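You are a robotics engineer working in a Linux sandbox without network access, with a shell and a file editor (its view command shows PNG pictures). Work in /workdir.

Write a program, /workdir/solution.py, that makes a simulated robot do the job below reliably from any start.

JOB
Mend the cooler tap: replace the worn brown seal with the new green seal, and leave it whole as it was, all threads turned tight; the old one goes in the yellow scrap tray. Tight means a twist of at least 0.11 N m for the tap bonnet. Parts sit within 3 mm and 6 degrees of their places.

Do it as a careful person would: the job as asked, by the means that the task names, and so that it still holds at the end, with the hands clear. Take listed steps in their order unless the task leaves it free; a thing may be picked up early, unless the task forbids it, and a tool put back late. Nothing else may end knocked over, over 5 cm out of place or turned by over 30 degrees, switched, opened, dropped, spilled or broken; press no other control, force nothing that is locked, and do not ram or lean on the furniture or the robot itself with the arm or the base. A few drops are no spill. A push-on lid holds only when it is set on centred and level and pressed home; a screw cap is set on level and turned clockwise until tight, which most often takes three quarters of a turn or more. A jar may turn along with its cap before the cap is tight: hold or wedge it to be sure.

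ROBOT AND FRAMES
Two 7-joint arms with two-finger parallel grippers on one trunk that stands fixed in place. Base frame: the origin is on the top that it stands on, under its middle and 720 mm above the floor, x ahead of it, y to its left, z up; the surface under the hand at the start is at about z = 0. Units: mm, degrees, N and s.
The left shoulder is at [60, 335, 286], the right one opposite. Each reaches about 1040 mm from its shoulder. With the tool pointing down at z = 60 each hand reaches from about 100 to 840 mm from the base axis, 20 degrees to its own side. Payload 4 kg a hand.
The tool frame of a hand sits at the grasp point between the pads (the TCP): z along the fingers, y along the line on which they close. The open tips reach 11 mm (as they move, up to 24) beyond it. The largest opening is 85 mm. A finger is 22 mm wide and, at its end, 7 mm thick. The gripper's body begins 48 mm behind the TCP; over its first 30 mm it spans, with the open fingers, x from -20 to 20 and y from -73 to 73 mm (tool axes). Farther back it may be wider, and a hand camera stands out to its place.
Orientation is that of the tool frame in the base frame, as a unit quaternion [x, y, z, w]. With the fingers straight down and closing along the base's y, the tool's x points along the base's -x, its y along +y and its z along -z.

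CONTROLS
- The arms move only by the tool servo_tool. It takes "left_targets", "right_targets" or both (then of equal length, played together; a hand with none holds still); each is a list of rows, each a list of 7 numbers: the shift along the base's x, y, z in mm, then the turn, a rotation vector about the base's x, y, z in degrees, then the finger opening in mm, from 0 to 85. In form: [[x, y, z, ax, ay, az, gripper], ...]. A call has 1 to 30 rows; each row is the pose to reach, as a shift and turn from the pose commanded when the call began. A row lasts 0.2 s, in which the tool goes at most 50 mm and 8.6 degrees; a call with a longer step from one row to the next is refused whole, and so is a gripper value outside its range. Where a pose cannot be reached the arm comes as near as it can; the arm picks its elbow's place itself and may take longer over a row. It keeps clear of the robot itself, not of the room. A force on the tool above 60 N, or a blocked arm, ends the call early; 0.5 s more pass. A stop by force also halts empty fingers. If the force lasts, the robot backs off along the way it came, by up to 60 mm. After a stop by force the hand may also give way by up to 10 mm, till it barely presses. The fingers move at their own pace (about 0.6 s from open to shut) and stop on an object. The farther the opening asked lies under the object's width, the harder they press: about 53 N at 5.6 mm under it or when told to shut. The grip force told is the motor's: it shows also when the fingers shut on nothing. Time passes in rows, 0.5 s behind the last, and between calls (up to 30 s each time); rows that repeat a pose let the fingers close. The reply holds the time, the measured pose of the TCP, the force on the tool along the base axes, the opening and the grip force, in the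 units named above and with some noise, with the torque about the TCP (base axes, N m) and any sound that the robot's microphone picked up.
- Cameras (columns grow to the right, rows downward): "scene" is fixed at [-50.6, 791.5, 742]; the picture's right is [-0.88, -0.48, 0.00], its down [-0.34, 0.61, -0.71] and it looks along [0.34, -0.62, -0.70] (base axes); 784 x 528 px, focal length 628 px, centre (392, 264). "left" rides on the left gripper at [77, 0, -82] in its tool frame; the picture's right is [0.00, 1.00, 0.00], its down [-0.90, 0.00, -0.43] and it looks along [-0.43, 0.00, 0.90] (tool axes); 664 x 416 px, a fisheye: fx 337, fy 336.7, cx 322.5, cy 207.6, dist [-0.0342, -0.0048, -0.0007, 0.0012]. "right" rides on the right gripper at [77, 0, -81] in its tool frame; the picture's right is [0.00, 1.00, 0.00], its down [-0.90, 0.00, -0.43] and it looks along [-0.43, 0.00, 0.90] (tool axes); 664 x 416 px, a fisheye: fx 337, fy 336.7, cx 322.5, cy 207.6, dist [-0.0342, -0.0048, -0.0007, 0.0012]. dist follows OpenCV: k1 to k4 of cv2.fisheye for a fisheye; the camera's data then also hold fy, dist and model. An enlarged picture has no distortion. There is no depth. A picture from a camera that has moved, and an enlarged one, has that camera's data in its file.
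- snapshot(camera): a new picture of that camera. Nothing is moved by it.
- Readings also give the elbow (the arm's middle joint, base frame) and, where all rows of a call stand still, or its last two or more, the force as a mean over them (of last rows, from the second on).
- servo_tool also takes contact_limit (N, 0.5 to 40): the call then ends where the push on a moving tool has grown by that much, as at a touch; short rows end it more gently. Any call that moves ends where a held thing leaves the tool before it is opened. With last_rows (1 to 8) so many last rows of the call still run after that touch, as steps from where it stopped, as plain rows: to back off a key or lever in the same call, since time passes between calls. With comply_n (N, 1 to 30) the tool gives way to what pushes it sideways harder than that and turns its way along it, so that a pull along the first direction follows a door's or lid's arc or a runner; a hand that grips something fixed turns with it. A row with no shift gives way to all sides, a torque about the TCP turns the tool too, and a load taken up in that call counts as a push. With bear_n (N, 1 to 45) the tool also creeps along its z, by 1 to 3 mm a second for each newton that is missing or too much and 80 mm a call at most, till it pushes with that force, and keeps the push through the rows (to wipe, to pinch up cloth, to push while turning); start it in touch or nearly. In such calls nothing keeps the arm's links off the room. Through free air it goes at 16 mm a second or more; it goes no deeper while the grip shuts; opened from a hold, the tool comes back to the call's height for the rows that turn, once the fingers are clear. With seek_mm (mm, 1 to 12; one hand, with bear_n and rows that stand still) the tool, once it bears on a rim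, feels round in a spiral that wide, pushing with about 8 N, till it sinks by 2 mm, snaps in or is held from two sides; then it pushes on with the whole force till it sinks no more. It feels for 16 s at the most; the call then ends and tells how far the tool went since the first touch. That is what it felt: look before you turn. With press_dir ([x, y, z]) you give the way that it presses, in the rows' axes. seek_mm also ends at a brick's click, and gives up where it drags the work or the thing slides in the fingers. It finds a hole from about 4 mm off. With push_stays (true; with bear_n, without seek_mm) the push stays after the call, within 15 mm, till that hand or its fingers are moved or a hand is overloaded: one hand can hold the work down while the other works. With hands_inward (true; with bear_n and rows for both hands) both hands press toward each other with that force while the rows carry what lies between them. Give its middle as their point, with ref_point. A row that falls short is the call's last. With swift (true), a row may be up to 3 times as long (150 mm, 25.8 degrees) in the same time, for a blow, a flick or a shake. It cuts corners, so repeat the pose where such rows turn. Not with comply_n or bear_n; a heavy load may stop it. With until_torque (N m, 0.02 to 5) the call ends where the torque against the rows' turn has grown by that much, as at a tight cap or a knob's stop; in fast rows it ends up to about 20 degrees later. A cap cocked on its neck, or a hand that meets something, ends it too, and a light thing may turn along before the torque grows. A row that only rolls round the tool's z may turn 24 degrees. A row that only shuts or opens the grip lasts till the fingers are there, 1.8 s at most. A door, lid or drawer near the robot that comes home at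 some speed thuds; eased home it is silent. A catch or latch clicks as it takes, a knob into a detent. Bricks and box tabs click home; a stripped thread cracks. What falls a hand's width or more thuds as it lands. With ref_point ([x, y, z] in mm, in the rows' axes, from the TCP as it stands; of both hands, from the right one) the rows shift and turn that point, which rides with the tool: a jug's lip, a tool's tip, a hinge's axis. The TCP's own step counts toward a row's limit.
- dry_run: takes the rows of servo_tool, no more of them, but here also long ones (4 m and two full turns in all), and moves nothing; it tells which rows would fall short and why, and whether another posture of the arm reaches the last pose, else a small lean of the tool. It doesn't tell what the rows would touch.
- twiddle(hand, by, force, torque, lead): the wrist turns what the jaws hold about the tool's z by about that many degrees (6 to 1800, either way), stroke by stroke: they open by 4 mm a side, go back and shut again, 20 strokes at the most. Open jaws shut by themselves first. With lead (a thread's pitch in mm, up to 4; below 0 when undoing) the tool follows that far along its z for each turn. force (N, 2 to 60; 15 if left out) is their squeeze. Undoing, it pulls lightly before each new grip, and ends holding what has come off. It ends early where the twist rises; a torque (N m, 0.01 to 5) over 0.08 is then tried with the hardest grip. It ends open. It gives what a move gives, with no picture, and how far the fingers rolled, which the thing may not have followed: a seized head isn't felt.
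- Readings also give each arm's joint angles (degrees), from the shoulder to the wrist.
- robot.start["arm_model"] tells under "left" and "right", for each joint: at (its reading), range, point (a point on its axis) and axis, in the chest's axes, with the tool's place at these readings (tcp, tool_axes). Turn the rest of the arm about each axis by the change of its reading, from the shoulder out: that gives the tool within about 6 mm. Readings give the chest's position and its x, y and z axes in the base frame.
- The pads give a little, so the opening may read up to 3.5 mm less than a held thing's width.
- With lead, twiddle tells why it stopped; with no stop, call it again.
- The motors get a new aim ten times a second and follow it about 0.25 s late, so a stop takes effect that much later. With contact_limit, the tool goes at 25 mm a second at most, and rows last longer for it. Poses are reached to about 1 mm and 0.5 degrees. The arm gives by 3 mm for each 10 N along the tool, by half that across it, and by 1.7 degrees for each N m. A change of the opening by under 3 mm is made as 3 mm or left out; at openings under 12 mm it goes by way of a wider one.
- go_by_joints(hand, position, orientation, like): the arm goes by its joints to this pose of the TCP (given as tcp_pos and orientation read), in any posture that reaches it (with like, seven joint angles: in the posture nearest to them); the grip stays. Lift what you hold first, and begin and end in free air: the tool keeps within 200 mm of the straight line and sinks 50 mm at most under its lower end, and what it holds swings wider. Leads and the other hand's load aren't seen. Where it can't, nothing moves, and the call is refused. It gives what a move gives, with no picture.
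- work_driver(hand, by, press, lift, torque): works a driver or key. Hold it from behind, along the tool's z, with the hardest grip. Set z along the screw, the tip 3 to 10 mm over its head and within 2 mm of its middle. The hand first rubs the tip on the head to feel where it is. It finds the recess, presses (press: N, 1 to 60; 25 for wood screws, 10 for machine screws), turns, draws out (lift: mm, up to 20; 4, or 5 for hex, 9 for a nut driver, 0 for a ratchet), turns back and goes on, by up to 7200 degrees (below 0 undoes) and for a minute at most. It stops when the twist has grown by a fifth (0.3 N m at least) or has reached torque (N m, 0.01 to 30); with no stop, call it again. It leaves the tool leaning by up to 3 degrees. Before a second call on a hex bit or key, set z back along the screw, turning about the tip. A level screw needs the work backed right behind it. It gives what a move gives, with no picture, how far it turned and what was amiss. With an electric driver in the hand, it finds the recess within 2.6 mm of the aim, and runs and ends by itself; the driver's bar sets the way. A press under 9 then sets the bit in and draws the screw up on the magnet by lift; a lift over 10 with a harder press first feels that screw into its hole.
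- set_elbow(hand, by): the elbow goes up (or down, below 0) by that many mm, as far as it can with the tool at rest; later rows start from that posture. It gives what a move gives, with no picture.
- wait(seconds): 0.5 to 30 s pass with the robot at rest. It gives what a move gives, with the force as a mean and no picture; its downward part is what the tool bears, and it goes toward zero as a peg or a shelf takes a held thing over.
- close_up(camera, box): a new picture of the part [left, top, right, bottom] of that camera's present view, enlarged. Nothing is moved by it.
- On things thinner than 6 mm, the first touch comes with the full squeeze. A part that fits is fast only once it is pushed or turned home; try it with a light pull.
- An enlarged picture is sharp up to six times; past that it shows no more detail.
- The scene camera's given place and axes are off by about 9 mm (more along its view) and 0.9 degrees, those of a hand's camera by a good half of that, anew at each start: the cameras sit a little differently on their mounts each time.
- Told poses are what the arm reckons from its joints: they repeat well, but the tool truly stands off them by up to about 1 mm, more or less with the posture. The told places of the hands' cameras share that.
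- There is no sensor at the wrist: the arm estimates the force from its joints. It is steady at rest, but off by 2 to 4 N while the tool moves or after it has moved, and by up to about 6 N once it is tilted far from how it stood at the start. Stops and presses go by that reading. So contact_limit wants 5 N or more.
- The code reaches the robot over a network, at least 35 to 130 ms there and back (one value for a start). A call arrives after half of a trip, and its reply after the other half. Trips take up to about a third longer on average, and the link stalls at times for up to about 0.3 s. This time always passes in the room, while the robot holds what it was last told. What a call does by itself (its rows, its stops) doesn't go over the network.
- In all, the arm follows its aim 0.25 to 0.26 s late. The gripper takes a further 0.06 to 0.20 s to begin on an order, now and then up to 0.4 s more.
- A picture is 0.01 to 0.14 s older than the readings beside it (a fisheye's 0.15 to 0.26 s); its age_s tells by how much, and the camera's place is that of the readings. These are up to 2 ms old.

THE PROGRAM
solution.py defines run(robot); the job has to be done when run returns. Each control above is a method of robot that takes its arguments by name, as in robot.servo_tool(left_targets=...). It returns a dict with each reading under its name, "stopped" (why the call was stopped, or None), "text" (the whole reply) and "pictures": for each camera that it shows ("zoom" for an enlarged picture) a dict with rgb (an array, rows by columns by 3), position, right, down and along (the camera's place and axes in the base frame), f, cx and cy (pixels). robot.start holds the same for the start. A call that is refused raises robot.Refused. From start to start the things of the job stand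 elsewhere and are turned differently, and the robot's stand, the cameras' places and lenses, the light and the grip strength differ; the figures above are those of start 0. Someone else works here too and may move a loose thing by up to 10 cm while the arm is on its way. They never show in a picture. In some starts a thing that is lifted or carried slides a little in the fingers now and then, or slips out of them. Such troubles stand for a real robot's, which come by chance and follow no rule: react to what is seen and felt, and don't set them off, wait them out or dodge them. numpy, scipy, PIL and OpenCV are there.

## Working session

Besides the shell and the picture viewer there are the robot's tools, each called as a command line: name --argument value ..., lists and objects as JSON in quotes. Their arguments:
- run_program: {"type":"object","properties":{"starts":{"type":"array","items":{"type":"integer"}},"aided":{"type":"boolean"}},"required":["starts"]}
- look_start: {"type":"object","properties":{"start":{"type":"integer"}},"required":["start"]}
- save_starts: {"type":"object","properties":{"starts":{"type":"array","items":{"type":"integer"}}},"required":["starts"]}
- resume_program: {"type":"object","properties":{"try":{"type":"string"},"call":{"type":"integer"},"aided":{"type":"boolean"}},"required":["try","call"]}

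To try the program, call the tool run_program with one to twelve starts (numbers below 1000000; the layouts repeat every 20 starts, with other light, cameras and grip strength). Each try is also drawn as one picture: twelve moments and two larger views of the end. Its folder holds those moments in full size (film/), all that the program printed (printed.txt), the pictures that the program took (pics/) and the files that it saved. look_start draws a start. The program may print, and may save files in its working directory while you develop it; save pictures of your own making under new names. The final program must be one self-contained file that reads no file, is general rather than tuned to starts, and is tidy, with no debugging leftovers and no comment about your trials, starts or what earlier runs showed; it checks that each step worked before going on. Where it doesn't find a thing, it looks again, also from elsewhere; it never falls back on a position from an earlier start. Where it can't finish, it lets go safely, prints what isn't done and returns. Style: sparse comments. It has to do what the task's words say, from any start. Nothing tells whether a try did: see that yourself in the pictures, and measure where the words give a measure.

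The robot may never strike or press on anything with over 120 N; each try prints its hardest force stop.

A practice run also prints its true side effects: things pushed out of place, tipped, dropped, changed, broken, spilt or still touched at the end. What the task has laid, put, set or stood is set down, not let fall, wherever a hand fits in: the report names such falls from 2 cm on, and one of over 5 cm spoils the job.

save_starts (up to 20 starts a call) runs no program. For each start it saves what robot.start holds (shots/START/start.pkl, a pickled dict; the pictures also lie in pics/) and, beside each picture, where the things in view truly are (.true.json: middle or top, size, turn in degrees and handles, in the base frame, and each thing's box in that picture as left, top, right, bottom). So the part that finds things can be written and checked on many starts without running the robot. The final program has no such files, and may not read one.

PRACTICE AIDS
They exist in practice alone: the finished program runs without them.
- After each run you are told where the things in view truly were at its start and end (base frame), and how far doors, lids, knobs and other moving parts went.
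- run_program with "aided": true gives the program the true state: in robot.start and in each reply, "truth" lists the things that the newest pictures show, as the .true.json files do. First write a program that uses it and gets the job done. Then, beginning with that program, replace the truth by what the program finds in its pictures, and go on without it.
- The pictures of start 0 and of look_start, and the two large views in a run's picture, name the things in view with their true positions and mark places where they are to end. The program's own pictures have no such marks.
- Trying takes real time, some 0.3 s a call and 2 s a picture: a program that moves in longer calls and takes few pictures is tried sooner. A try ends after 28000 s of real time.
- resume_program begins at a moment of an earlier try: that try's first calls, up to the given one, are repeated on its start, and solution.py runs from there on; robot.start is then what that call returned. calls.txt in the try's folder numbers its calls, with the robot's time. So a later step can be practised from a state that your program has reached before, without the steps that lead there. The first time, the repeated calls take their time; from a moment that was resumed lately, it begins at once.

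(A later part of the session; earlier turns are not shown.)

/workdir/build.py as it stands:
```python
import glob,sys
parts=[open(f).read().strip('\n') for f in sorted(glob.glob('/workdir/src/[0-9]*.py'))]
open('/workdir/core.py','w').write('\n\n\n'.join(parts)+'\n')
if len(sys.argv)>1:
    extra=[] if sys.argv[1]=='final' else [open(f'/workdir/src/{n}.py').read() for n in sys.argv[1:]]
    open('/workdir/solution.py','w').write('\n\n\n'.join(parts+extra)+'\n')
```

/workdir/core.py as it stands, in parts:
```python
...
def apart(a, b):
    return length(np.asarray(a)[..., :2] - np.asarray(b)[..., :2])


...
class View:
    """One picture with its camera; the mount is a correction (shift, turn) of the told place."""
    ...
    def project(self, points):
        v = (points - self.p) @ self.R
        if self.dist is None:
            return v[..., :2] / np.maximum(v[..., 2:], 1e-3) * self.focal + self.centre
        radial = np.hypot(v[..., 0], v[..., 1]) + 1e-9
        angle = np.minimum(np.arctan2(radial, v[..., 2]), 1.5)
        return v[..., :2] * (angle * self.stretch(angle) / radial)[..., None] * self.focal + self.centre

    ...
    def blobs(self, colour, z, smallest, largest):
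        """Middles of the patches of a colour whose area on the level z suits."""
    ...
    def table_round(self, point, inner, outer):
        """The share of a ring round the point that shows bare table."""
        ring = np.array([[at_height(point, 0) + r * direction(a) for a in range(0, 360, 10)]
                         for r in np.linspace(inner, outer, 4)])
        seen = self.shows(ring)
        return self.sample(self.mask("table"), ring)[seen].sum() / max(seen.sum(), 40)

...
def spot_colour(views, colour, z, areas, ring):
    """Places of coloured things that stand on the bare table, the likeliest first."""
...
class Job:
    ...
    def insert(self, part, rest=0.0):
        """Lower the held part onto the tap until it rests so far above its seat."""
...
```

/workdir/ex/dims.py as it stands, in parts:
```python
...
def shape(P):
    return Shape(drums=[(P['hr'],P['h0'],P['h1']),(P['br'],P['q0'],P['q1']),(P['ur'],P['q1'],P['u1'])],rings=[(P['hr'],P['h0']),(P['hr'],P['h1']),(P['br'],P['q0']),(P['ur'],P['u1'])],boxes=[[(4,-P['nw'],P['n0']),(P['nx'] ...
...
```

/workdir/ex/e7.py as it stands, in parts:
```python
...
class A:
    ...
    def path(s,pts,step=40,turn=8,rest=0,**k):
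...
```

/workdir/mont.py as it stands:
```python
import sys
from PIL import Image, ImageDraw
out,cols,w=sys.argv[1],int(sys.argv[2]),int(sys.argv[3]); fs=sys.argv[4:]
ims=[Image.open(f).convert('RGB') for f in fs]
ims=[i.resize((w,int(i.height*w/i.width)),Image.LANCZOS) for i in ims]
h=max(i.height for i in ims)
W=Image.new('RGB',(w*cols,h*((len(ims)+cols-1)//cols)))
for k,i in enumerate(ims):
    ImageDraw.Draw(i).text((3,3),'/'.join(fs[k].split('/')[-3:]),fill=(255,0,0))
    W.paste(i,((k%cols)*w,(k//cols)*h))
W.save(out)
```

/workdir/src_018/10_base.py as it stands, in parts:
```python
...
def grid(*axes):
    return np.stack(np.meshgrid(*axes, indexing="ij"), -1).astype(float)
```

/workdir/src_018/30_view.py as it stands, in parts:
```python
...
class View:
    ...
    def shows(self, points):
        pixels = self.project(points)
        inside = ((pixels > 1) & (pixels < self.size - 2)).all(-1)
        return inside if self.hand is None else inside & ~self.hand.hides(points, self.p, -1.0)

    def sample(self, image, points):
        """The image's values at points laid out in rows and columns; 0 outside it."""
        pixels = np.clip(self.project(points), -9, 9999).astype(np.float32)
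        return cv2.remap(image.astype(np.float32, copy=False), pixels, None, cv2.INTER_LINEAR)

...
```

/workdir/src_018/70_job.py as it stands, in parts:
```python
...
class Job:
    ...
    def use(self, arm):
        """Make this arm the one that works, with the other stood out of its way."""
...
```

View /workdir/runs/018_start34/film.png

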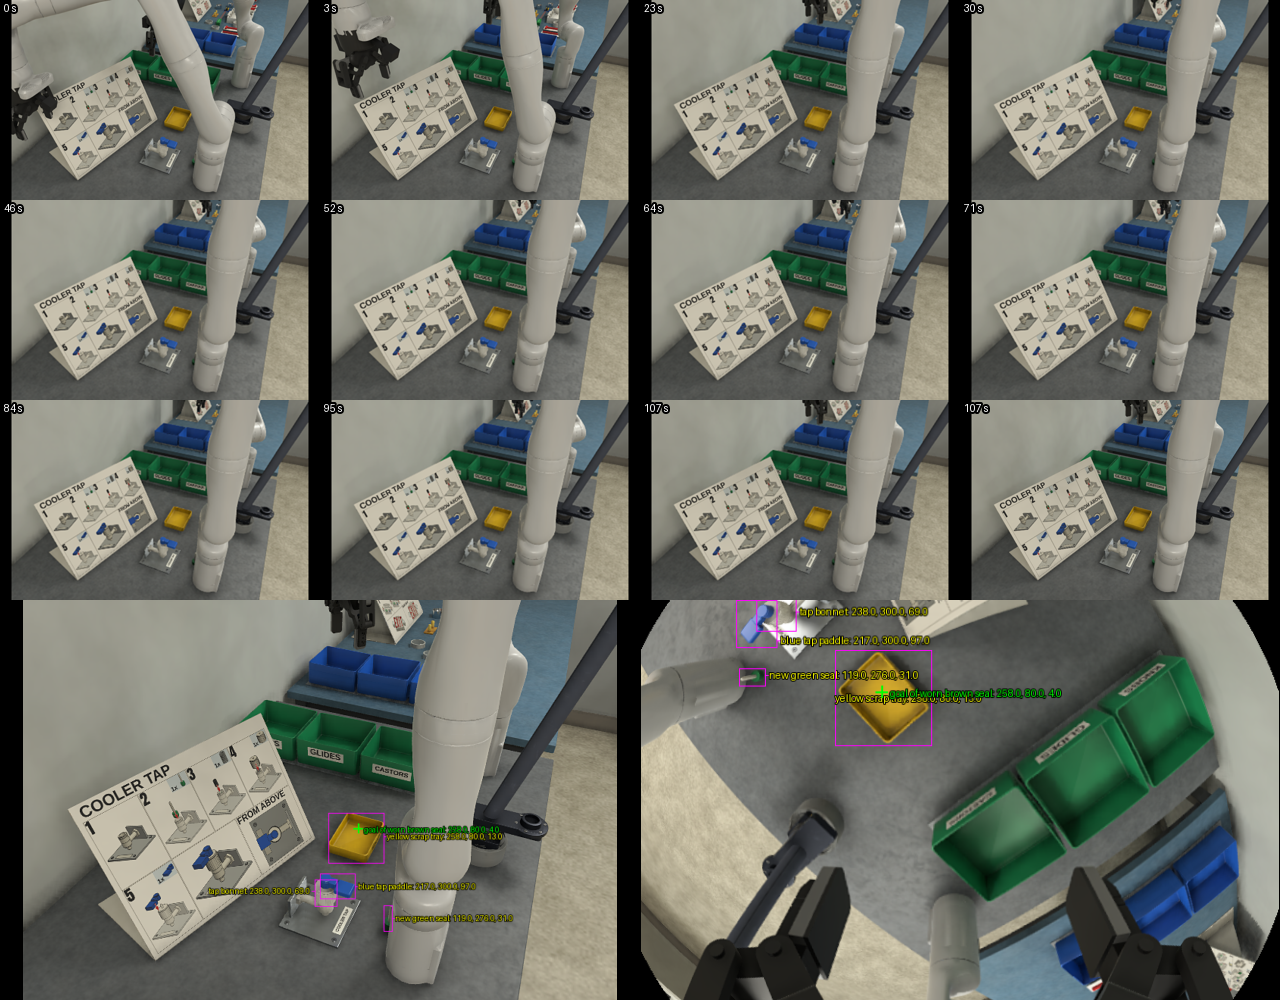

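```bash
cd /workdir && python3 build.py && ls ex && cat > ex/surv.py <<'EOF'
import sys, json; sys.path.insert(0,'/workdir')
from core import *
from PIL import Image
def load(p):
    d=json.load(open(p+'.json')); d['rgb']=np.array(Image.open(p+'.png').convert('RGB')); return d
if __name__=='__main__':
    r=sys.argv[1]
    print(json.load(open(f'runs/{r}/pics/000_scene.json')))
    views=[View(load(f'runs/{r}/pics/{n}_scene')) for n in ('000','003')]
    for v in views:
        print(v.grey)
        for p in v.blobs('blue',97,500,4000): print(p.round(), round(v.table_round(p,110,150),2), v.project(p).round())
EOF
python3 ex/surv.py 018_start34; python3 mont.py m0.png 2 784 runs/018_start34/pics/003_scene.png runs/018_start34/pics/013_right.png
```

```text
cal.py
chk.py
dims.py
drops.py
e1.py
e2.py
e3.py
e4.py
e5.py
e6.py
e7.py
e8.py
lg.py
lib.py
lib2.py
rect.py
sim.py
t7.py
t8.py
t_hand.py
t_scene.py
v012.py
{'position': [-5.7, 887.4, 779.8], 'right': [-0.9141, -0.4055, 0.0], 'down': [-0.257, 0.5794, -0.7735], 'along': [0.3137, -0.707, -0.6339], 'f': 674.3, 'cx': 392.0, 'cy': 264.0, 'age_s': 0.08}
[167.89009 161.972   147.05208]
[209. 329.  97.] 0.26 [414. 376.]
[461. 368.  97.] 0.42 [238. 340.]
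[377. 277.  97.] 0.35 [321. 316.]
[ 215. -317.   97.] 0.5 [534. 151.]
[  367. -1049.    97.] 0.1 [548.  21.]
[  294. -1082.    97.] 0.29 [576.  21.]
[166.76562 161.3381  147.26584]
[209. 329.  97.] 0.27 [414. 376.]
[461. 368.  97.] 0.41 [238. 340.]
[377. 277.  97.] 0.37 [321. 316.]
[  367. -1049.    97.] 0.53 [548.  21.]
[  295. -1085.    97.] 0.47 [576.  21.]
```

View /workdir/m0.png

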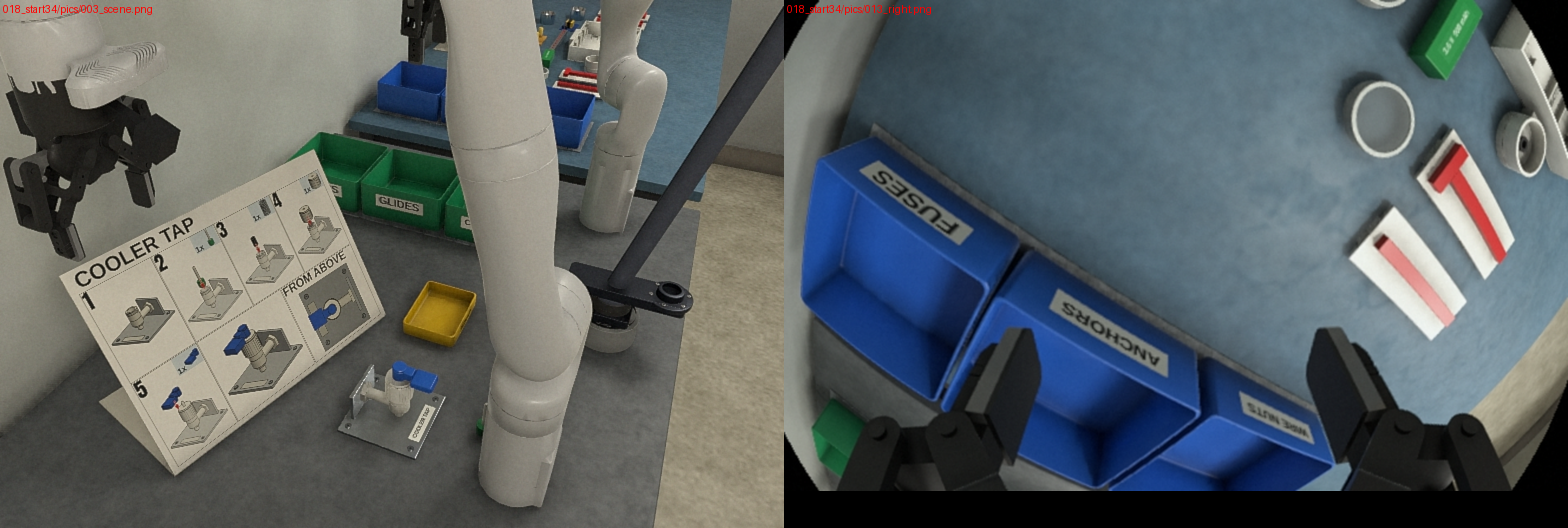

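save_starts --starts '[1000,1001,1002,1003,1004,1005,1006,1007,1008,1009,1010,1011,1012,1013,1014,1015,1016,1017,1018,1019]'

```text
shots/1000: start.pkl, pics/000_scene.true.json, pics/000_right.true.json, pics/000_left.true.json
shots/1001: start.pkl, pics/000_scene.true.json, pics/000_right.true.json, pics/000_left.true.json
shots/1002: start.pkl, pics/000_scene.true.json, pics/000_right.true.json, pics/000_left.true.json
shots/1003: start.pkl, pics/000_scene.true.json, pics/000_right.true.json, pics/000_left.true.json
shots/1004: start.pkl, pics/000_scene.true.json, pics/000_right.true.json, pics/000_left.true.json
shots/1005: start.pkl, pics/000_scene.true.json, pics/000_right.true.json, pics/000_left.true.json
shots/1006: start.pkl, pics/000_scene.true.json, pics/000_right.true.json, pics/000_left.true.json
shots/1007: start.pkl, pics/000_scene.true.json, pics/000_right.true.json, pics/000_left.true.json
shots/1008: start.pkl, pics/000_scene.true.json, pics/000_right.true.json, pics/000_left.true.json
shots/1009: start.pkl, pics/000_scene.true.json, pics/000_right.true.json, pics/000_left.true.json
shots/1010: start.pkl, pics/000_scene.true.json, pics/000_right.true.json, pics/000_left.true.json
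shots/1011: start.pkl, pics/000_scene.true.json, pics/000_right.true.json, pics/000_left.true.json
shots/1012: start.pkl, pics/000_scene.true.json, pics/000_right.true.json, pics/000_left.true.json
shots/1013: start.pkl, pics/000_scene.true.json, pics/000_right.true.json, pics/000_left.true.json
shots/1014: start.pkl, pics/000_scene.true.json, pics/000_right.true.json, pics/000_left.true.json
shots/1015: start.pkl, pics/000_scene.true.json, pics/000_right.true.json, pics/000_left.true.json
shots/1016: start.pkl, pics/000_scene.true.json, pics/000_right.true.json, pics/000_left.true.json
shots/1017: start.pkl, pics/000_scene.true.json, pics/000_right.true.json, pics/000_left.true.json
shots/1018: start.pkl, pics/000_scene.true.json, pics/000_right.true.json, pics/000_left.true.json
shots/1019: start.pkl, pics/000_scene.true.json, pics/000_right.true.json, pics/000_left.true.json
```

save_starts --starts '[1020,1021,1022,1023,1024,1025,1026,1027,1028,1029,1030,1031,1032,1033,1034,1035,1036,1037,1038,1039]'

```text
shots/1020: start.pkl, pics/000_scene.true.json, pics/000_right.true.json, pics/000_left.true.json
shots/1021: start.pkl, pics/000_scene.true.json, pics/000_right.true.json, pics/000_left.true.json
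shots/1022: start.pkl, pics/000_scene.true.json, pics/000_right.true.json, pics/000_left.true.json
shots/1023: start.pkl, pics/000_scene.true.json, pics/000_right.true.json, pics/000_left.true.json
shots/1024: start.pkl, pics/000_scene.true.json, pics/000_right.true.json, pics/000_left.true.json
shots/1025: start.pkl, pics/000_scene.true.json, pics/000_right.true.json, pics/000_left.true.json
shots/1026: start.pkl, pics/000_scene.true.json, pics/000_right.true.json, pics/000_left.true.json
shots/1027: start.pkl, pics/000_scene.true.json, pics/000_right.true.json, pics/000_left.true.json
shots/1028: start.pkl, pics/000_scene.true.json, pics/000_right.true.json, pics/000_left.true.json
shots/1029: start.pkl, pics/000_scene.true.json, pics/000_right.true.json, pics/000_left.true.json
shots/1030: start.pkl, pics/000_scene.true.json, pics/000_right.true.json, pics/000_left.true.json
shots/1031: start.pkl, pics/000_scene.true.json, pics/000_right.true.json, pics/000_left.true.json
shots/1032: start.pkl, pics/000_scene.true.json, pics/000_right.true.json, pics/000_left.true.json
shots/1033: start.pkl, pics/000_scene.true.json, pics/000_right.true.json, pics/000_left.true.json
shots/1034: start.pkl, pics/000_scene.true.json, pics/000_right.true.json, pics/000_left.true.json
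shots/1035: start.pkl, pics/000_scene.true.json, pics/000_right.true.json, pics/000_left.true.json
shots/1036: start.pkl, pics/000_scene.true.json, pics/000_right.true.json, pics/000_left.true.json
shots/1037: start.pkl, pics/000_scene.true.json, pics/000_right.true.json, pics/000_left.true.json
shots/1038: start.pkl, pics/000_scene.true.json, pics/000_right.true.json, pics/000_left.true.json
shots/1039: start.pkl, pics/000_scene.true.json, pics/000_right.true.json, pics/000_left.true.json
```

save_starts --starts '[1040,1041,1042,1043,1044,1045,1046,1047,1048,1049,1050,1051,1052,1053,1054,1055,1056,1057,1058,1059]'

```text
shots/1040: start.pkl, pics/000_scene.true.json, pics/000_right.true.json, pics/000_left.true.json
shots/1041: start.pkl, pics/000_scene.true.json, pics/000_right.true.json, pics/000_left.true.json
shots/1042: start.pkl, pics/000_scene.true.json, pics/000_right.true.json, pics/000_left.true.json
shots/1043: start.pkl, pics/000_scene.true.json, pics/000_right.true.json, pics/000_left.true.json
shots/1044: start.pkl, pics/000_scene.true.json, pics/000_right.true.json, pics/000_left.true.json
shots/1045: start.pkl, pics/000_scene.true.json, pics/000_right.true.json, pics/000_left.true.json
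shots/1046: start.pkl, pics/000_scene.true.json, pics/000_right.true.json, pics/000_left.true.json
shots/1047: start.pkl, pics/000_scene.true.json, pics/000_right.true.json, pics/000_left.true.json
shots/1048: start.pkl, pics/000_scene.true.json, pics/000_right.true.json, pics/000_left.true.json
shots/1049: start.pkl, pics/000_scene.true.json, pics/000_right.true.json, pics/000_left.true.json
shots/1050: start.pkl, pics/000_scene.true.json, pics/000_right.true.json, pics/000_left.true.json
shots/1051: start.pkl, pics/000_scene.true.json, pics/000_right.true.json, pics/000_left.true.json
shots/1052: start.pkl, pics/000_scene.true.json, pics/000_right.true.json, pics/000_left.true.json
shots/1053: start.pkl, pics/000_scene.true.json, pics/000_right.true.json, pics/000_left.true.json
shots/1054: start.pkl, pics/000_scene.true.json, pics/000_right.true.json, pics/000_left.true.json
shots/1055: start.pkl, pics/000_scene.true.json, pics/000_right.true.json, pics/000_left.true.json
shots/1056: start.pkl, pics/000_scene.true.json, pics/000_right.true.json, pics/000_left.true.json
shots/1057: start.pkl, pics/000_scene.true.json, pics/000_right.true.json, pics/000_left.true.json
shots/1058: start.pkl, pics/000_scene.true.json, pics/000_right.true.json, pics/000_left.true.json
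shots/1059: start.pkl, pics/000_scene.true.json, pics/000_right.true.json, pics/000_left.true.json
```

save_starts --starts '[1060,1061,1062,1063,1064,1065,1066,1067,1068,1069,1070,1071,1072,1073,1074,1075,1076,1077,1078,1079]'

```text
shots/1060: start.pkl, pics/000_scene.true.json, pics/000_right.true.json, pics/000_left.true.json
shots/1061: start.pkl, pics/000_scene.true.json, pics/000_right.true.json, pics/000_left.true.json
shots/1062: start.pkl, pics/000_scene.true.json, pics/000_right.true.json, pics/000_left.true.json
shots/1063: start.pkl, pics/000_scene.true.json, pics/000_right.true.json, pics/000_left.true.json
shots/1064: start.pkl, pics/000_scene.true.json, pics/000_right.true.json, pics/000_left.true.json
shots/1065: start.pkl, pics/000_scene.true.json, pics/000_right.true.json, pics/000_left.true.json
shots/1066: start.pkl, pics/000_scene.true.json, pics/000_right.true.json, pics/000_left.true.json
shots/1067: start.pkl, pics/000_scene.true.json, pics/000_right.true.json, pics/000_left.true.json
shots/1068: start.pkl, pics/000_scene.true.json, pics/000_right.true.json, pics/000_left.true.json
shots/1069: start.pkl, pics/000_scene.true.json, pics/000_right.true.json, pics/000_left.true.json
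shots/1070: start.pkl, pics/000_scene.true.json, pics/000_right.true.json, pics/000_left.true.json
shots/1071: start.pkl, pics/000_scene.true.json, pics/000_right.true.json, pics/000_left.true.json
shots/1072: start.pkl, pics/000_scene.true.json, pics/000_right.true.json, pics/000_left.true.json
shots/1073: start.pkl, pics/000_scene.true.json, pics/000_right.true.json, pics/000_left.true.json
shots/1074: start.pkl, pics/000_scene.true.json, pics/000_right.true.json, pics/000_left.true.json
shots/1075: start.pkl, pics/000_scene.true.json, pics/000_right.true.json, pics/000_left.true.json
shots/1076: start.pkl, pics/000_scene.true.json, pics/000_right.true.json, pics/000_left.true.json
shots/1077: start.pkl, pics/000_scene.true.json, pics/000_right.true.json, pics/000_left.true.json
shots/1078: start.pkl, pics/000_scene.true.json, pics/000_right.true.json, pics/000_left.true.json
shots/1079: start.pkl, pics/000_scene.true.json, pics/000_right.true.json, pics/000_left.true.json
```

save_starts --starts '[1080,1081,1082,1083,1084,1085,1086,1087,1088,1089,1090,1091,1092,1093,1094,1095,1096,1097,1098,1099]'

```text
shots/1080: start.pkl, pics/000_scene.true.json, pics/000_right.true.json, pics/000_left.true.json
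shots/1081: start.pkl, pics/000_scene.true.json, pics/000_right.true.json, pics/000_left.true.json
shots/1082: start.pkl, pics/000_scene.true.json, pics/000_right.true.json, pics/000_left.true.json
shots/1083: start.pkl, pics/000_scene.true.json, pics/000_right.true.json, pics/000_left.true.json
shots/1084: start.pkl, pics/000_scene.true.json, pics/000_right.true.json, pics/000_left.true.json
shots/1085: start.pkl, pics/000_scene.true.json, pics/000_right.true.json, pics/000_left.true.json
shots/1086: start.pkl, pics/000_scene.true.json, pics/000_right.true.json, pics/000_left.true.json
shots/1087: start.pkl, pics/000_scene.true.json, pics/000_right.true.json, pics/000_left.true.json
shots/1088: start.pkl, pics/000_scene.true.json, pics/000_right.true.json, pics/000_left.true.json
shots/1089: start.pkl, pics/000_scene.true.json, pics/000_right.true.json, pics/000_left.true.json
shots/1090: start.pkl, pics/000_scene.true.json, pics/000_right.true.json, pics/000_left.true.json
shots/1091: start.pkl, pics/000_scene.true.json, pics/000_right.true.json, pics/000_left.true.json
shots/1092: start.pkl, pics/000_scene.true.json, pics/000_right.true.json, pics/000_left.true.json
shots/1093: start.pkl, pics/000_scene.true.json, pics/000_right.true.json, pics/000_left.true.json
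shots/1094: start.pkl, pics/000_scene.true.json, pics/000_right.true.json, pics/000_left.true.json
shots/1095: start.pkl, pics/000_scene.true.json, pics/000_right.true.json, pics/000_left.true.json
shots/1096: start.pkl, pics/000_scene.true.json, pics/000_right.true.json, pics/000_left.true.json
shots/1097: start.pkl, pics/000_scene.true.json, pics/000_right.true.json, pics/000_left.true.json
shots/1098: start.pkl, pics/000_scene.true.json, pics/000_right.true.json, pics/000_left.true.json
shots/1099: start.pkl, pics/000_scene.true.json, pics/000_right.true.json, pics/000_left.true.json
```

save_starts --starts '[1100,1101,1102,1103,1104,1105,1106,1107,1108,1109,1110,1111,1112,1113,1114,1115,1116,1117,1118,1119]'

```text
shots/1100: start.pkl, pics/000_scene.true.json, pics/000_right.true.json, pics/000_left.true.json
shots/1101: start.pkl, pics/000_scene.true.json, pics/000_right.true.json, pics/000_left.true.json
shots/1102: start.pkl, pics/000_scene.true.json, pics/000_right.true.json, pics/000_left.true.json
shots/1103: start.pkl, pics/000_scene.true.json, pics/000_right.true.json, pics/000_left.true.json
shots/1104: start.pkl, pics/000_scene.true.json, pics/000_right.true.json, pics/000_left.true.json
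shots/1105: start.pkl, pics/000_scene.true.json, pics/000_right.true.json, pics/000_left.true.json
shots/1106: start.pkl, pics/000_scene.true.json, pics/000_right.true.json, pics/000_left.true.json
shots/1107: start.pkl, pics/000_scene.true.json, pics/000_right.true.json, pics/000_left.true.json
shots/1108: start.pkl, pics/000_scene.true.json, pics/000_right.true.json, pics/000_left.true.json
shots/1109: start.pkl, pics/000_scene.true.json, pics/000_right.true.json, pics/000_left.true.json
shots/1110: start.pkl, pics/000_scene.true.json, pics/000_right.true.json, pics/000_left.true.json
shots/1111: start.pkl, pics/000_scene.true.json, pics/000_right.true.json, pics/000_left.true.json
shots/1112: start.pkl, pics/000_scene.true.json, pics/000_right.true.json, pics/000_left.true.json
shots/1113: start.pkl, pics/000_scene.true.json, pics/000_right.true.json, pics/000_left.true.json
shots/1114: start.pkl, pics/000_scene.true.json, pics/000_right.true.json, pics/000_left.true.json
shots/1115: start.pkl, pics/000_scene.true.json, pics/000_right.true.json, pics/000_left.true.json
shots/1116: start.pkl, pics/000_scene.true.json, pics/000_right.true.json, pics/000_left.true.json
start 1117: the simulator could not run this start; take another
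shots/1118: start.pkl, pics/000_scene.true.json, pics/000_right.true.json, pics/000_left.true.json
shots/1119: start.pkl, pics/000_scene.true.json, pics/000_right.true.json, pics/000_left.true.json
```

save_starts --starts '[1120,1121,1122,1123,1124,1125,1126,1127,1128,1129,1130,1131,1132,1133,1134,1135,1136,1137,1138,34]'

```text
shots/1120: start.pkl, pics/000_scene.true.json, pics/000_right.true.json, pics/000_left.true.json
shots/1121: start.pkl, pics/000_scene.true.json, pics/000_right.true.json, pics/000_left.true.json
shots/1122: start.pkl, pics/000_scene.true.json, pics/000_right.true.json, pics/000_left.true.json
shots/1123: start.pkl, pics/000_scene.true.json, pics/000_right.true.json, pics/000_left.true.json
shots/1124: start.pkl, pics/000_scene.true.json, pics/000_right.true.json, pics/000_left.true.json
shots/1125: start.pkl, pics/000_scene.true.json, pics/000_right.true.json, pics/000_left.true.json
shots/1126: start.pkl, pics/000_scene.true.json, pics/000_right.true.json, pics/000_left.true.json
shots/1127: start.pkl, pics/000_scene.true.json, pics/000_right.true.json, pics/000_left.true.json
shots/1128: start.pkl, pics/000_scene.true.json, pics/000_right.true.json, pics/000_left.true.json
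shots/1129: start.pkl, pics/000_scene.true.json, pics/000_right.true.json, pics/000_left.true.json
shots/1130: start.pkl, pics/000_scene.true.json, pics/000_right.true.json, pics/000_left.true.json
shots/1131: start.pkl, pics/000_scene.true.json, pics/000_right.true.json, pics/000_left.true.json
shots/1132: start.pkl, pics/000_scene.true.json, pics/000_right.true.json, pics/000_left.true.json
shots/1133: start.pkl, pics/000_scene.true.json, pics/000_right.true.json, pics/000_left.true.json
shots/1134: start.pkl, pics/000_scene.true.json, pics/000_right.true.json, pics/000_left.true.json
shots/1135: start.pkl, pics/000_scene.true.json, pics/000_right.true.json, pics/000_left.true.json
shots/1136: start.pkl, pics/000_scene.true.json, pics/000_right.true.json, pics/000_left.true.json
shots/1137: start.pkl, pics/000_scene.true.json, pics/000_right.true.json, pics/000_left.true.json
shots/1138: start.pkl, pics/000_scene.true.json, pics/000_right.true.json, pics/000_left.true.json
shots/34: start.pkl, pics/000_scene.true.json, pics/000_right.true.json, pics/000_left.true.json
```

```bash
cd /workdir && cat ex/t_scene.py; cat ex/lib.py | head -40; cat shots/1000/pics/000_scene.true.json | head -c 1500
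```

```text
import sys,pickle,json,glob,time; sys.path.insert(0,'/workdir')
from core import *
np.set_printoptions(suppress=True,precision=0,linewidth=200)
ims=[]
for s in map(int,sys.argv[1:] or range(20)):
    S=pickle.load(open(f'shots/{s}/start.pkl','rb')); T={t['name']:t for f in glob.glob(f'shots/{s}/pics/*.true.json') for t in json.load(open(f))['things']}
    v=View(S['pictures']['scene']); t0=time.time()
    def e(L,k): return [(p[:2]-T[k]['centre'][:2]) if k in T else p for p in L]
    pad=spot_colour([v],'blue',97,(500,4000),(110,150)); seal=spot_colour([v],'green',10,(120,1200),(30,50)); tray=spot_colour([v],'yellow',15,(2500,20000),(95,120))
    lf=find_leaflet([v],at_height(pad[0],0)); L=T['cooler tap leaflet']
    if lf: d=((lf[0].p+lf[1].p)/2-L['centre'])@turn((L['yaw'])*UP); d=[*d[:2],wrap(heading(lf[0].R[:,0])-L['yaw']+90)]
    print(s,v.grey,'pad',*e(pad,'blue tap paddle'),'seal',*e(seal,'new green seal'),'tray',*e(tray,'yellow scrap tray'),'leaf',np.array(d) if lf else None,round(time.time()-t0,1))
    im=S['pictures']['scene']['rgb'].copy(); im[v.mask('table')]//=np.array([1,2,1],np.uint8)
    if lf:
        for u in v.project(lf[0].world(SHEET.edges(lf[0].local(v.p),8)[0])): cv2.circle(im,tuple(np.clip(u,-9,2000).astype(int)),2,(255,0,0),-1)
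    ims.append(cv2.resize(im[...,::-1],(392,264),interpolation=cv2.INTER_AREA))
while len(ims)%5: ims.append(ims[0]*0)
cv2.imwrite('m0.png',np.vstack([np.hstack(ims[i:i+5]) for i in range(0,len(ims),5)]))
import numpy as np, time
from PIL import Image
from scipy.spatial.transform import Rotation as Rot
def down(yaw):
    # yaw: direction in which the camera looks (minus tool x)
    return Rot.from_euler('z',yaw,degrees=True)*Rot.from_quat([0,1,0,0])
class A:
    def __init__(s,robot,h):
        s.r=robot; s.h=h; s.last=robot.start; s.n=0
    @property
    def p(s): return np.array(s.last[s.h+'_tcp_pos'],float)
    @property
    def R(s): return Rot.from_quat(s.last[s.h+'_orientation'])
    def show(s,tag=''):
        l=s.last;h=s.h
        e=(s.R*down(0).inv()).as_euler('zyx',degrees=True).round(2)
        extra={k:v for k,v in l.items() if not k.startswith(('left','right','chest')) and k not in('text','pictures','truth','time','stopped','arm_model')}
        txt=[x for x in l['text'].split('\n') if not x.startswith(('left','right','chest','time'))]
        print(tag,'t',l['time'],l[h+'_tcp_pos'],e,'F',l[h+'_ft_force'],'T',l[h+'_torque'],'w',l[h+'_grip_width'],l[h+'_grasp_force'],'j7',l[h+'_joint angles'][6],[x[:150] for x in txt] or '',list(l.get('pictures',{})) or '')
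    def servo(s,rows,**k):
        s.last=s.r.servo_tool(**{s.h+'_targets':[list(map(float,r)) for r in rows]},**k); return s.last
    def go(s,p,R=None,g=None,step=40,**k):
        if g is not None: s.g=g
        for it in range(5):
            d=np.array(p,float)-s.p; rv=((R or s.R)*s.R.inv()).as_rotvec(degrees=True) if R is not None else np.zeros(3)
            n=int(max(np.linalg.norm(d)/step,np.linalg.norm(rv)/8))+1
            s.servo([[*(d*i/n),*(rv*i/n),s.g] for i in range(1,min(n,30)+1)],**k)
            if n<=30 or s.last['stopped']: break
    def rel(s,d,step=10,**k): s.go(s.p+d,step=step,**k)
    def grip(s,g):
        s.g=g; s.servo([[0,0,0,0,0,0,g]]*3)
    def call(s,name,**k):
        s.last=getattr(s.r,name)(**k); s.show(name)
    def zoom(s,cam,P,mm,name):
        if cam=='scene' and hasattr(s,'sc'): c=s.sc
        else:
            c=s.r.snapshot(camera=cam)['pictures'][cam]
            if cam=='scene': s.sc=c
        v=np.array(P)-c['position']; x,y,z=v@c['right'],v@c['down'],v@c['along']
        if cam!='scene':
{"time_s": 0.0, "things": [{"name": "new green seal", "centre": [195.0, 512.0, 31.0], "size": [21.0, 21.0, 61.0], "yaw": -97.0, "tilt": 0, "foot_top_z": [0.0, 61.0], "box": [339, 401, 356, 435]}, {"name": "tap bonnet", "centre": [238.0, 300.0, 69.0], "size": [39.0, 39.0, 34.0], "yaw": -90.0, "tilt": 0, "foot_top_z": [52.0, 87.0], "box": [410, 261, 439, 297]}, {"name": "blue tap paddle", "centre": [217.0, 300.0, 97.0], "size": [30.0, 62.0, 20.0], "yaw": -90.0, "tilt": 0, "foot_top_z": [87.0, 107.0], "box": [418, 254, 463, 292]}, {"name": "yellow scrap tray inside", "top": [258.0, 80.0, 4.0], "size": [108.0, 78.0], "yaw": -90.0}, {"name": "cooler tap leaflet", "centre": [434.0, 402.0, 133.0], "size": [420.0, 193.0, 265.0], "yaw": -84.0, "tilt":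 0, "foot_top_z": [0.0, 265.0], "box": [77, 51, 407, 423]}, {"name": "yellow scrap tray", "centre": [258.0, 80.0, 13.0], "size": [120.0, 90.0, 25.0], "yaw": -90.0, "tilt": 0, "foot_top_z": [0.0, 25.0], "box": [454, 187, 503, 252]}, {"name": "thing", "centre": [428.0, 821.0, 42.0], "size": [169.0, 162.0, 78.0], "yaw": 180.0, "tilt": 1, "foot_top_z": [2.0, 83.0], "box": [0, 380, 104, 528]}, {"name": "thing", "centre": [429.0, -221.0, 43.0], "size": [169.0, 159.0, 79.0], "yaw": 180.0, "tilt": 1, "foot_top_z": [0.0, 85.0], "box": [556, 51, 575, 78]}, {"name": "thing", "centre": [606.0, 822.0, 43.0], "size": [169.0, 161.0, 79.0], "yaw": 180.0, "tilt": 1, "foot_top_z": [2.0, 84.0], "box": [0, 364, 13, 388]}, {"name": "thing", "centre": [605.0, 
```

```bash
cd /workdir && cat > ex/shots.py <<'EOF'
import sys,pickle,json,glob,time,os; sys.path.insert(0,'/workdir')
from core import *
np.set_printoptions(suppress=True,precision=0,linewidth=200)
ALL=sorted(int(d) for d in os.listdir('/workdir/shots'))
def shot(s):
    S=pickle.load(open(f'/workdir/shots/{s}/start.pkl','rb')); T={t['name']:t for f in glob.glob(f'/workdir/shots/{s}/pics/*.true.json') for t in json.load(open(f))['things']}
    return S,T
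def sheet(ims,cols=5,name='m0.png'):
    while len(ims)%cols: ims.append(ims[0]*0)
    cv2.imwrite('/workdir/'+name,np.vstack([np.hstack(ims[i:i+cols]) for i in range(0,len(ims),cols)]))
EOF
cat > ex/s1.py <<'EOF'
from shots import *
bad=[]
for s in ALL:
    S,T=shot(s); v=View(S['pictures']['scene'])
    tap=np.array(T['tap bonnet']['centre'],float) if 'tap bonnet' in T else None
    pad=spot_colour([v],'blue',97,(500,4000),(110,150))
    P=T.get('blue tap paddle')
    e=apart(pad[0],P['centre']) if pad and P else -1
    scene=[t['name'] for t in json.load(open(f'shots/{s}/pics/000_scene.true.json'))['things']]
    g=[View(S['pictures'][h]).grey.mean().round() for h in ('left','right')]
    if not 0<=e<45 or v.grey.mean()>125 or v.grey.mean()<55: print(s,v.grey,g,round(e),'blue tap paddle' in scene, v.p); bad.append(s)
print(len(ALL),bad)
for k in range(20):
    print(k,{(tuple(T['tap bonnet']['centre'][:2]),tuple(T.get('cooler tap leaflet',{}).get('centre',[0])[:2]),tuple(T.get('new green seal',{}).get('centre',[0])[:2])) for s in ALL if s%20==k for T in [shot(s)[1]] if 'tap bonnet' in T})
EOF
cd ex; sed -i "s#open(f'shots/#open(f'/workdir/shots/#" s1.py; python3 s1.py
```

```text
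34 [168. 162. 147.] [np.float32(100.0), np.float32(85.0)] 617 True [ -6. 887. 780.]
1024 [151. 162. 164.] [np.float32(89.0), np.float32(85.0)] 246 True [ 11. 919. 660.]
1044 [153. 156. 152.] [np.float32(94.0), np.float32(89.0)] 209 True [-339. 1164.  806.]
1054 [127. 130. 132.] [np.float32(167.0), np.float32(134.0)] 15 True [230. 948. 614.]
1067 [165. 167. 165.] [np.float32(91.0), np.float32(87.0)] 6 True [ -49. -562.  974.]
1092 [133. 133. 131.] [np.float32(148.0), np.float32(131.0)] 26 True [ 801. -447. 1218.]
1096 [126. 129. 128.] [np.float32(120.0), np.float32(120.0)] 10 True [ 222. -278.  958.]
1100 [163. 163. 154.] [np.float32(90.0), np.float32(83.0)] 15 True [-207.  801.  692.]
1106 [130. 133. 125.] [np.float32(115.0), np.float32(134.0)] 3 True [ 84. 229. 969.]
1124 [161. 161. 155.] [np.float32(163.0), np.float32(97.0)] 215 True [  6. 870. 732.]
159 [34, 1024, 1044, 1054, 1067, 1092, 1096, 1100, 1106, 1124]
0 {((238.0, 300.0), (434.0, 402.0), (195.0, 512.0))}
1 {((188.0, 0.0), (532.0, -87.0), (199.0, 184.0)), ((188.0, 0.0), (532.0, -87.0), (199.0, 183.0))}
2 {((350.0, -62.0), (401.0, 229.0), (444.0, -33.0))}
3 {((350.0, -62.0), (433.0, 213.0), (175.0, 22.0)), ((350.0, -62.0), (433.0, 213.0), (175.0, 21.0))}
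4 {((238.0, 300.0), (436.0, 397.0), (162.0, 453.0)), ((238.0, 300.0), (435.0, 398.0), (162.0, 453.0))}
5 {((288.0, 300.0), (526.0, 396.0), (206.0, 414.0))}
6 {((288.0, 300.0), (567.0, 337.0), (406.0, 329.0))}
7 {((238.0, -350.0), (529.0, -280.0), (391.0, -167.0))}
8 {((288.0, 300.0), (577.0, 367.0), (99.0, 215.0)), ((288.0, 300.0), (577.0, 368.0), (99.0, 215.0))}
9 {((188.0, 0.0), (526.0, -112.0), (196.0, 195.0))}
10 {((288.0, -200.0), (509.0, -128.0), (225.0, 11.0))}
11 {((350.0, -62.0), (337.0, 202.0), (165.0, -83.0))}
12 {((350.0, -62.0), (450.0, 174.0), (358.0, -167.0))}
13 {((350.0, -62.0), (467.0, 236.0), (234.0, -54.0))}
14 {((238.0, 300.0), (498.0, 284.0), (119.0, 276.0))}
15 {((288.0, 300.0), (534.0, 385.0), (172.0, 206.0))}
16 {((350.0, -62.0), (473.0, 248.0), (360.0, -188.0))}
17 {((188.0, 0.0), (470.0, -118.0), (203.0, 181.0)), ((188.0, 0.0), (470.0, -119.0), (203.0, 181.0))}
18 {((350.0, -62.0), (415.0, 197.0), (223.0, -22.0))}
19 {((288.0, 300.0), (596.0, 259.0), (343.0, 461.0))}
```

```bash
cd /workdir/ex && cat > s2.py <<'EOF'
from shots import *
import matplotlib; matplotlib.use('Agg'); import matplotlib.pyplot as plt
L=[34, 1024, 1044, 1054, 1067, 1092, 1096, 1100, 1106, 1124,1000,1001,1002,1003,1007]
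ims=[]
fig,ax=plt.subplots(3,5,figsize=(19.6,6))
for s,a in zip(L,ax.ravel()):
    S,T=shot(s); v=View(S['pictures']['scene'])
    points = grid(np.arange(0, 700, 6), np.arange(-600, 600, 6), [0])[:, :, 0]
    colours = v.sample(cv2.blur(v.rgb, (3, 3)), points)[v.shows(points)]
    colours = colours[(colours.min(1) > 0.6 * colours.max(1)) & (colours.min(1) > 20)]
    level = np.log(colours.mean(1)); steps = np.arange(3.3, 5.5, 0.05)
    a.plot(np.exp(steps),[(np.abs(level - step) < 0.15).sum() for step in steps]); a.set_title(str(s))
    ims.append(cv2.resize(S['pictures']['scene']['rgb'][...,::-1],(392,264),interpolation=cv2.INTER_AREA))
plt.tight_layout(); plt.savefig('/workdir/m1.png',dpi=100)
sheet(ims)
a=cv2.imread('/workdir/m0.png');b=cv2.imread('/workdir/m1.png'); cv2.imwrite('/workdir/m0.png',np.vstack([a,cv2.resize(b,(a.shape[1],600))]))
EOF
python3 s2.py
```

```text
Traceback (most recent call last):
  File "/workdir/ex/s2.py", line 2, in <module>
    import matplotlib; matplotlib.use('Agg'); import matplotlib.pyplot as plt
    ^^^^^^^^^^^^^^^^^
ModuleNotFoundError: No module named 'matplotlib'
```

View /workdir/m0.png

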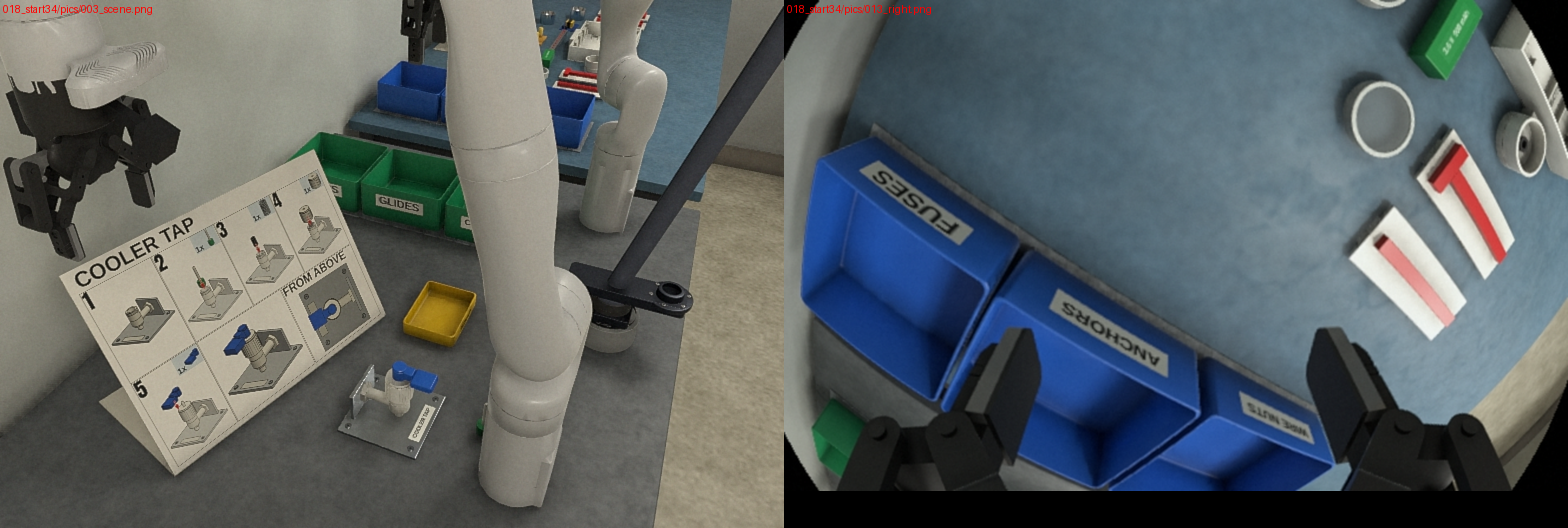

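```bash
cd /workdir/ex && cat > s2.py <<'EOF'
from shots import *
L=[34, 1024, 1044, 1054, 1067, 1092, 1096, 1100, 1106, 1124,1000,1001,1002,1003,1007]
ims=[]
for s in L:
    S,T=shot(s); v=View(S['pictures']['scene'])
    points = grid(np.arange(0, 700, 6), np.arange(-600, 600, 6), [0])[:, :, 0]
    colours = v.sample(cv2.blur(v.rgb, (3, 3)), points)[v.shows(points)]
    colours = colours[(colours.min(1) > 0.6 * colours.max(1)) & (colours.min(1) > 20)]
    level = np.log(colours.mean(1)); steps = np.arange(3.3, 5.5, 0.05)
    h=np.array([(np.abs(level - step) < 0.15).sum() for step in steps]); g=np.full((90,392,3),255,np.uint8)
    cv2.polylines(g,[np.c_[np.exp(steps)*1.5,88-h/h.max()*80].astype(np.int32)],False,(0,0,255))
    for x in (50,100,150,200): cv2.line(g,(int(x*1.5),0),(int(x*1.5),90),(180,180,180))
    cv2.putText(g,str(s),(2,14),0,.5,(0,0,0))
    ims.append(np.vstack([cv2.resize(S['pictures']['scene']['rgb'][...,::-1],(392,264),interpolation=cv2.INTER_AREA),g]))
sheet(ims)
EOF
python3 s2.py
```

```text
(no output)
```

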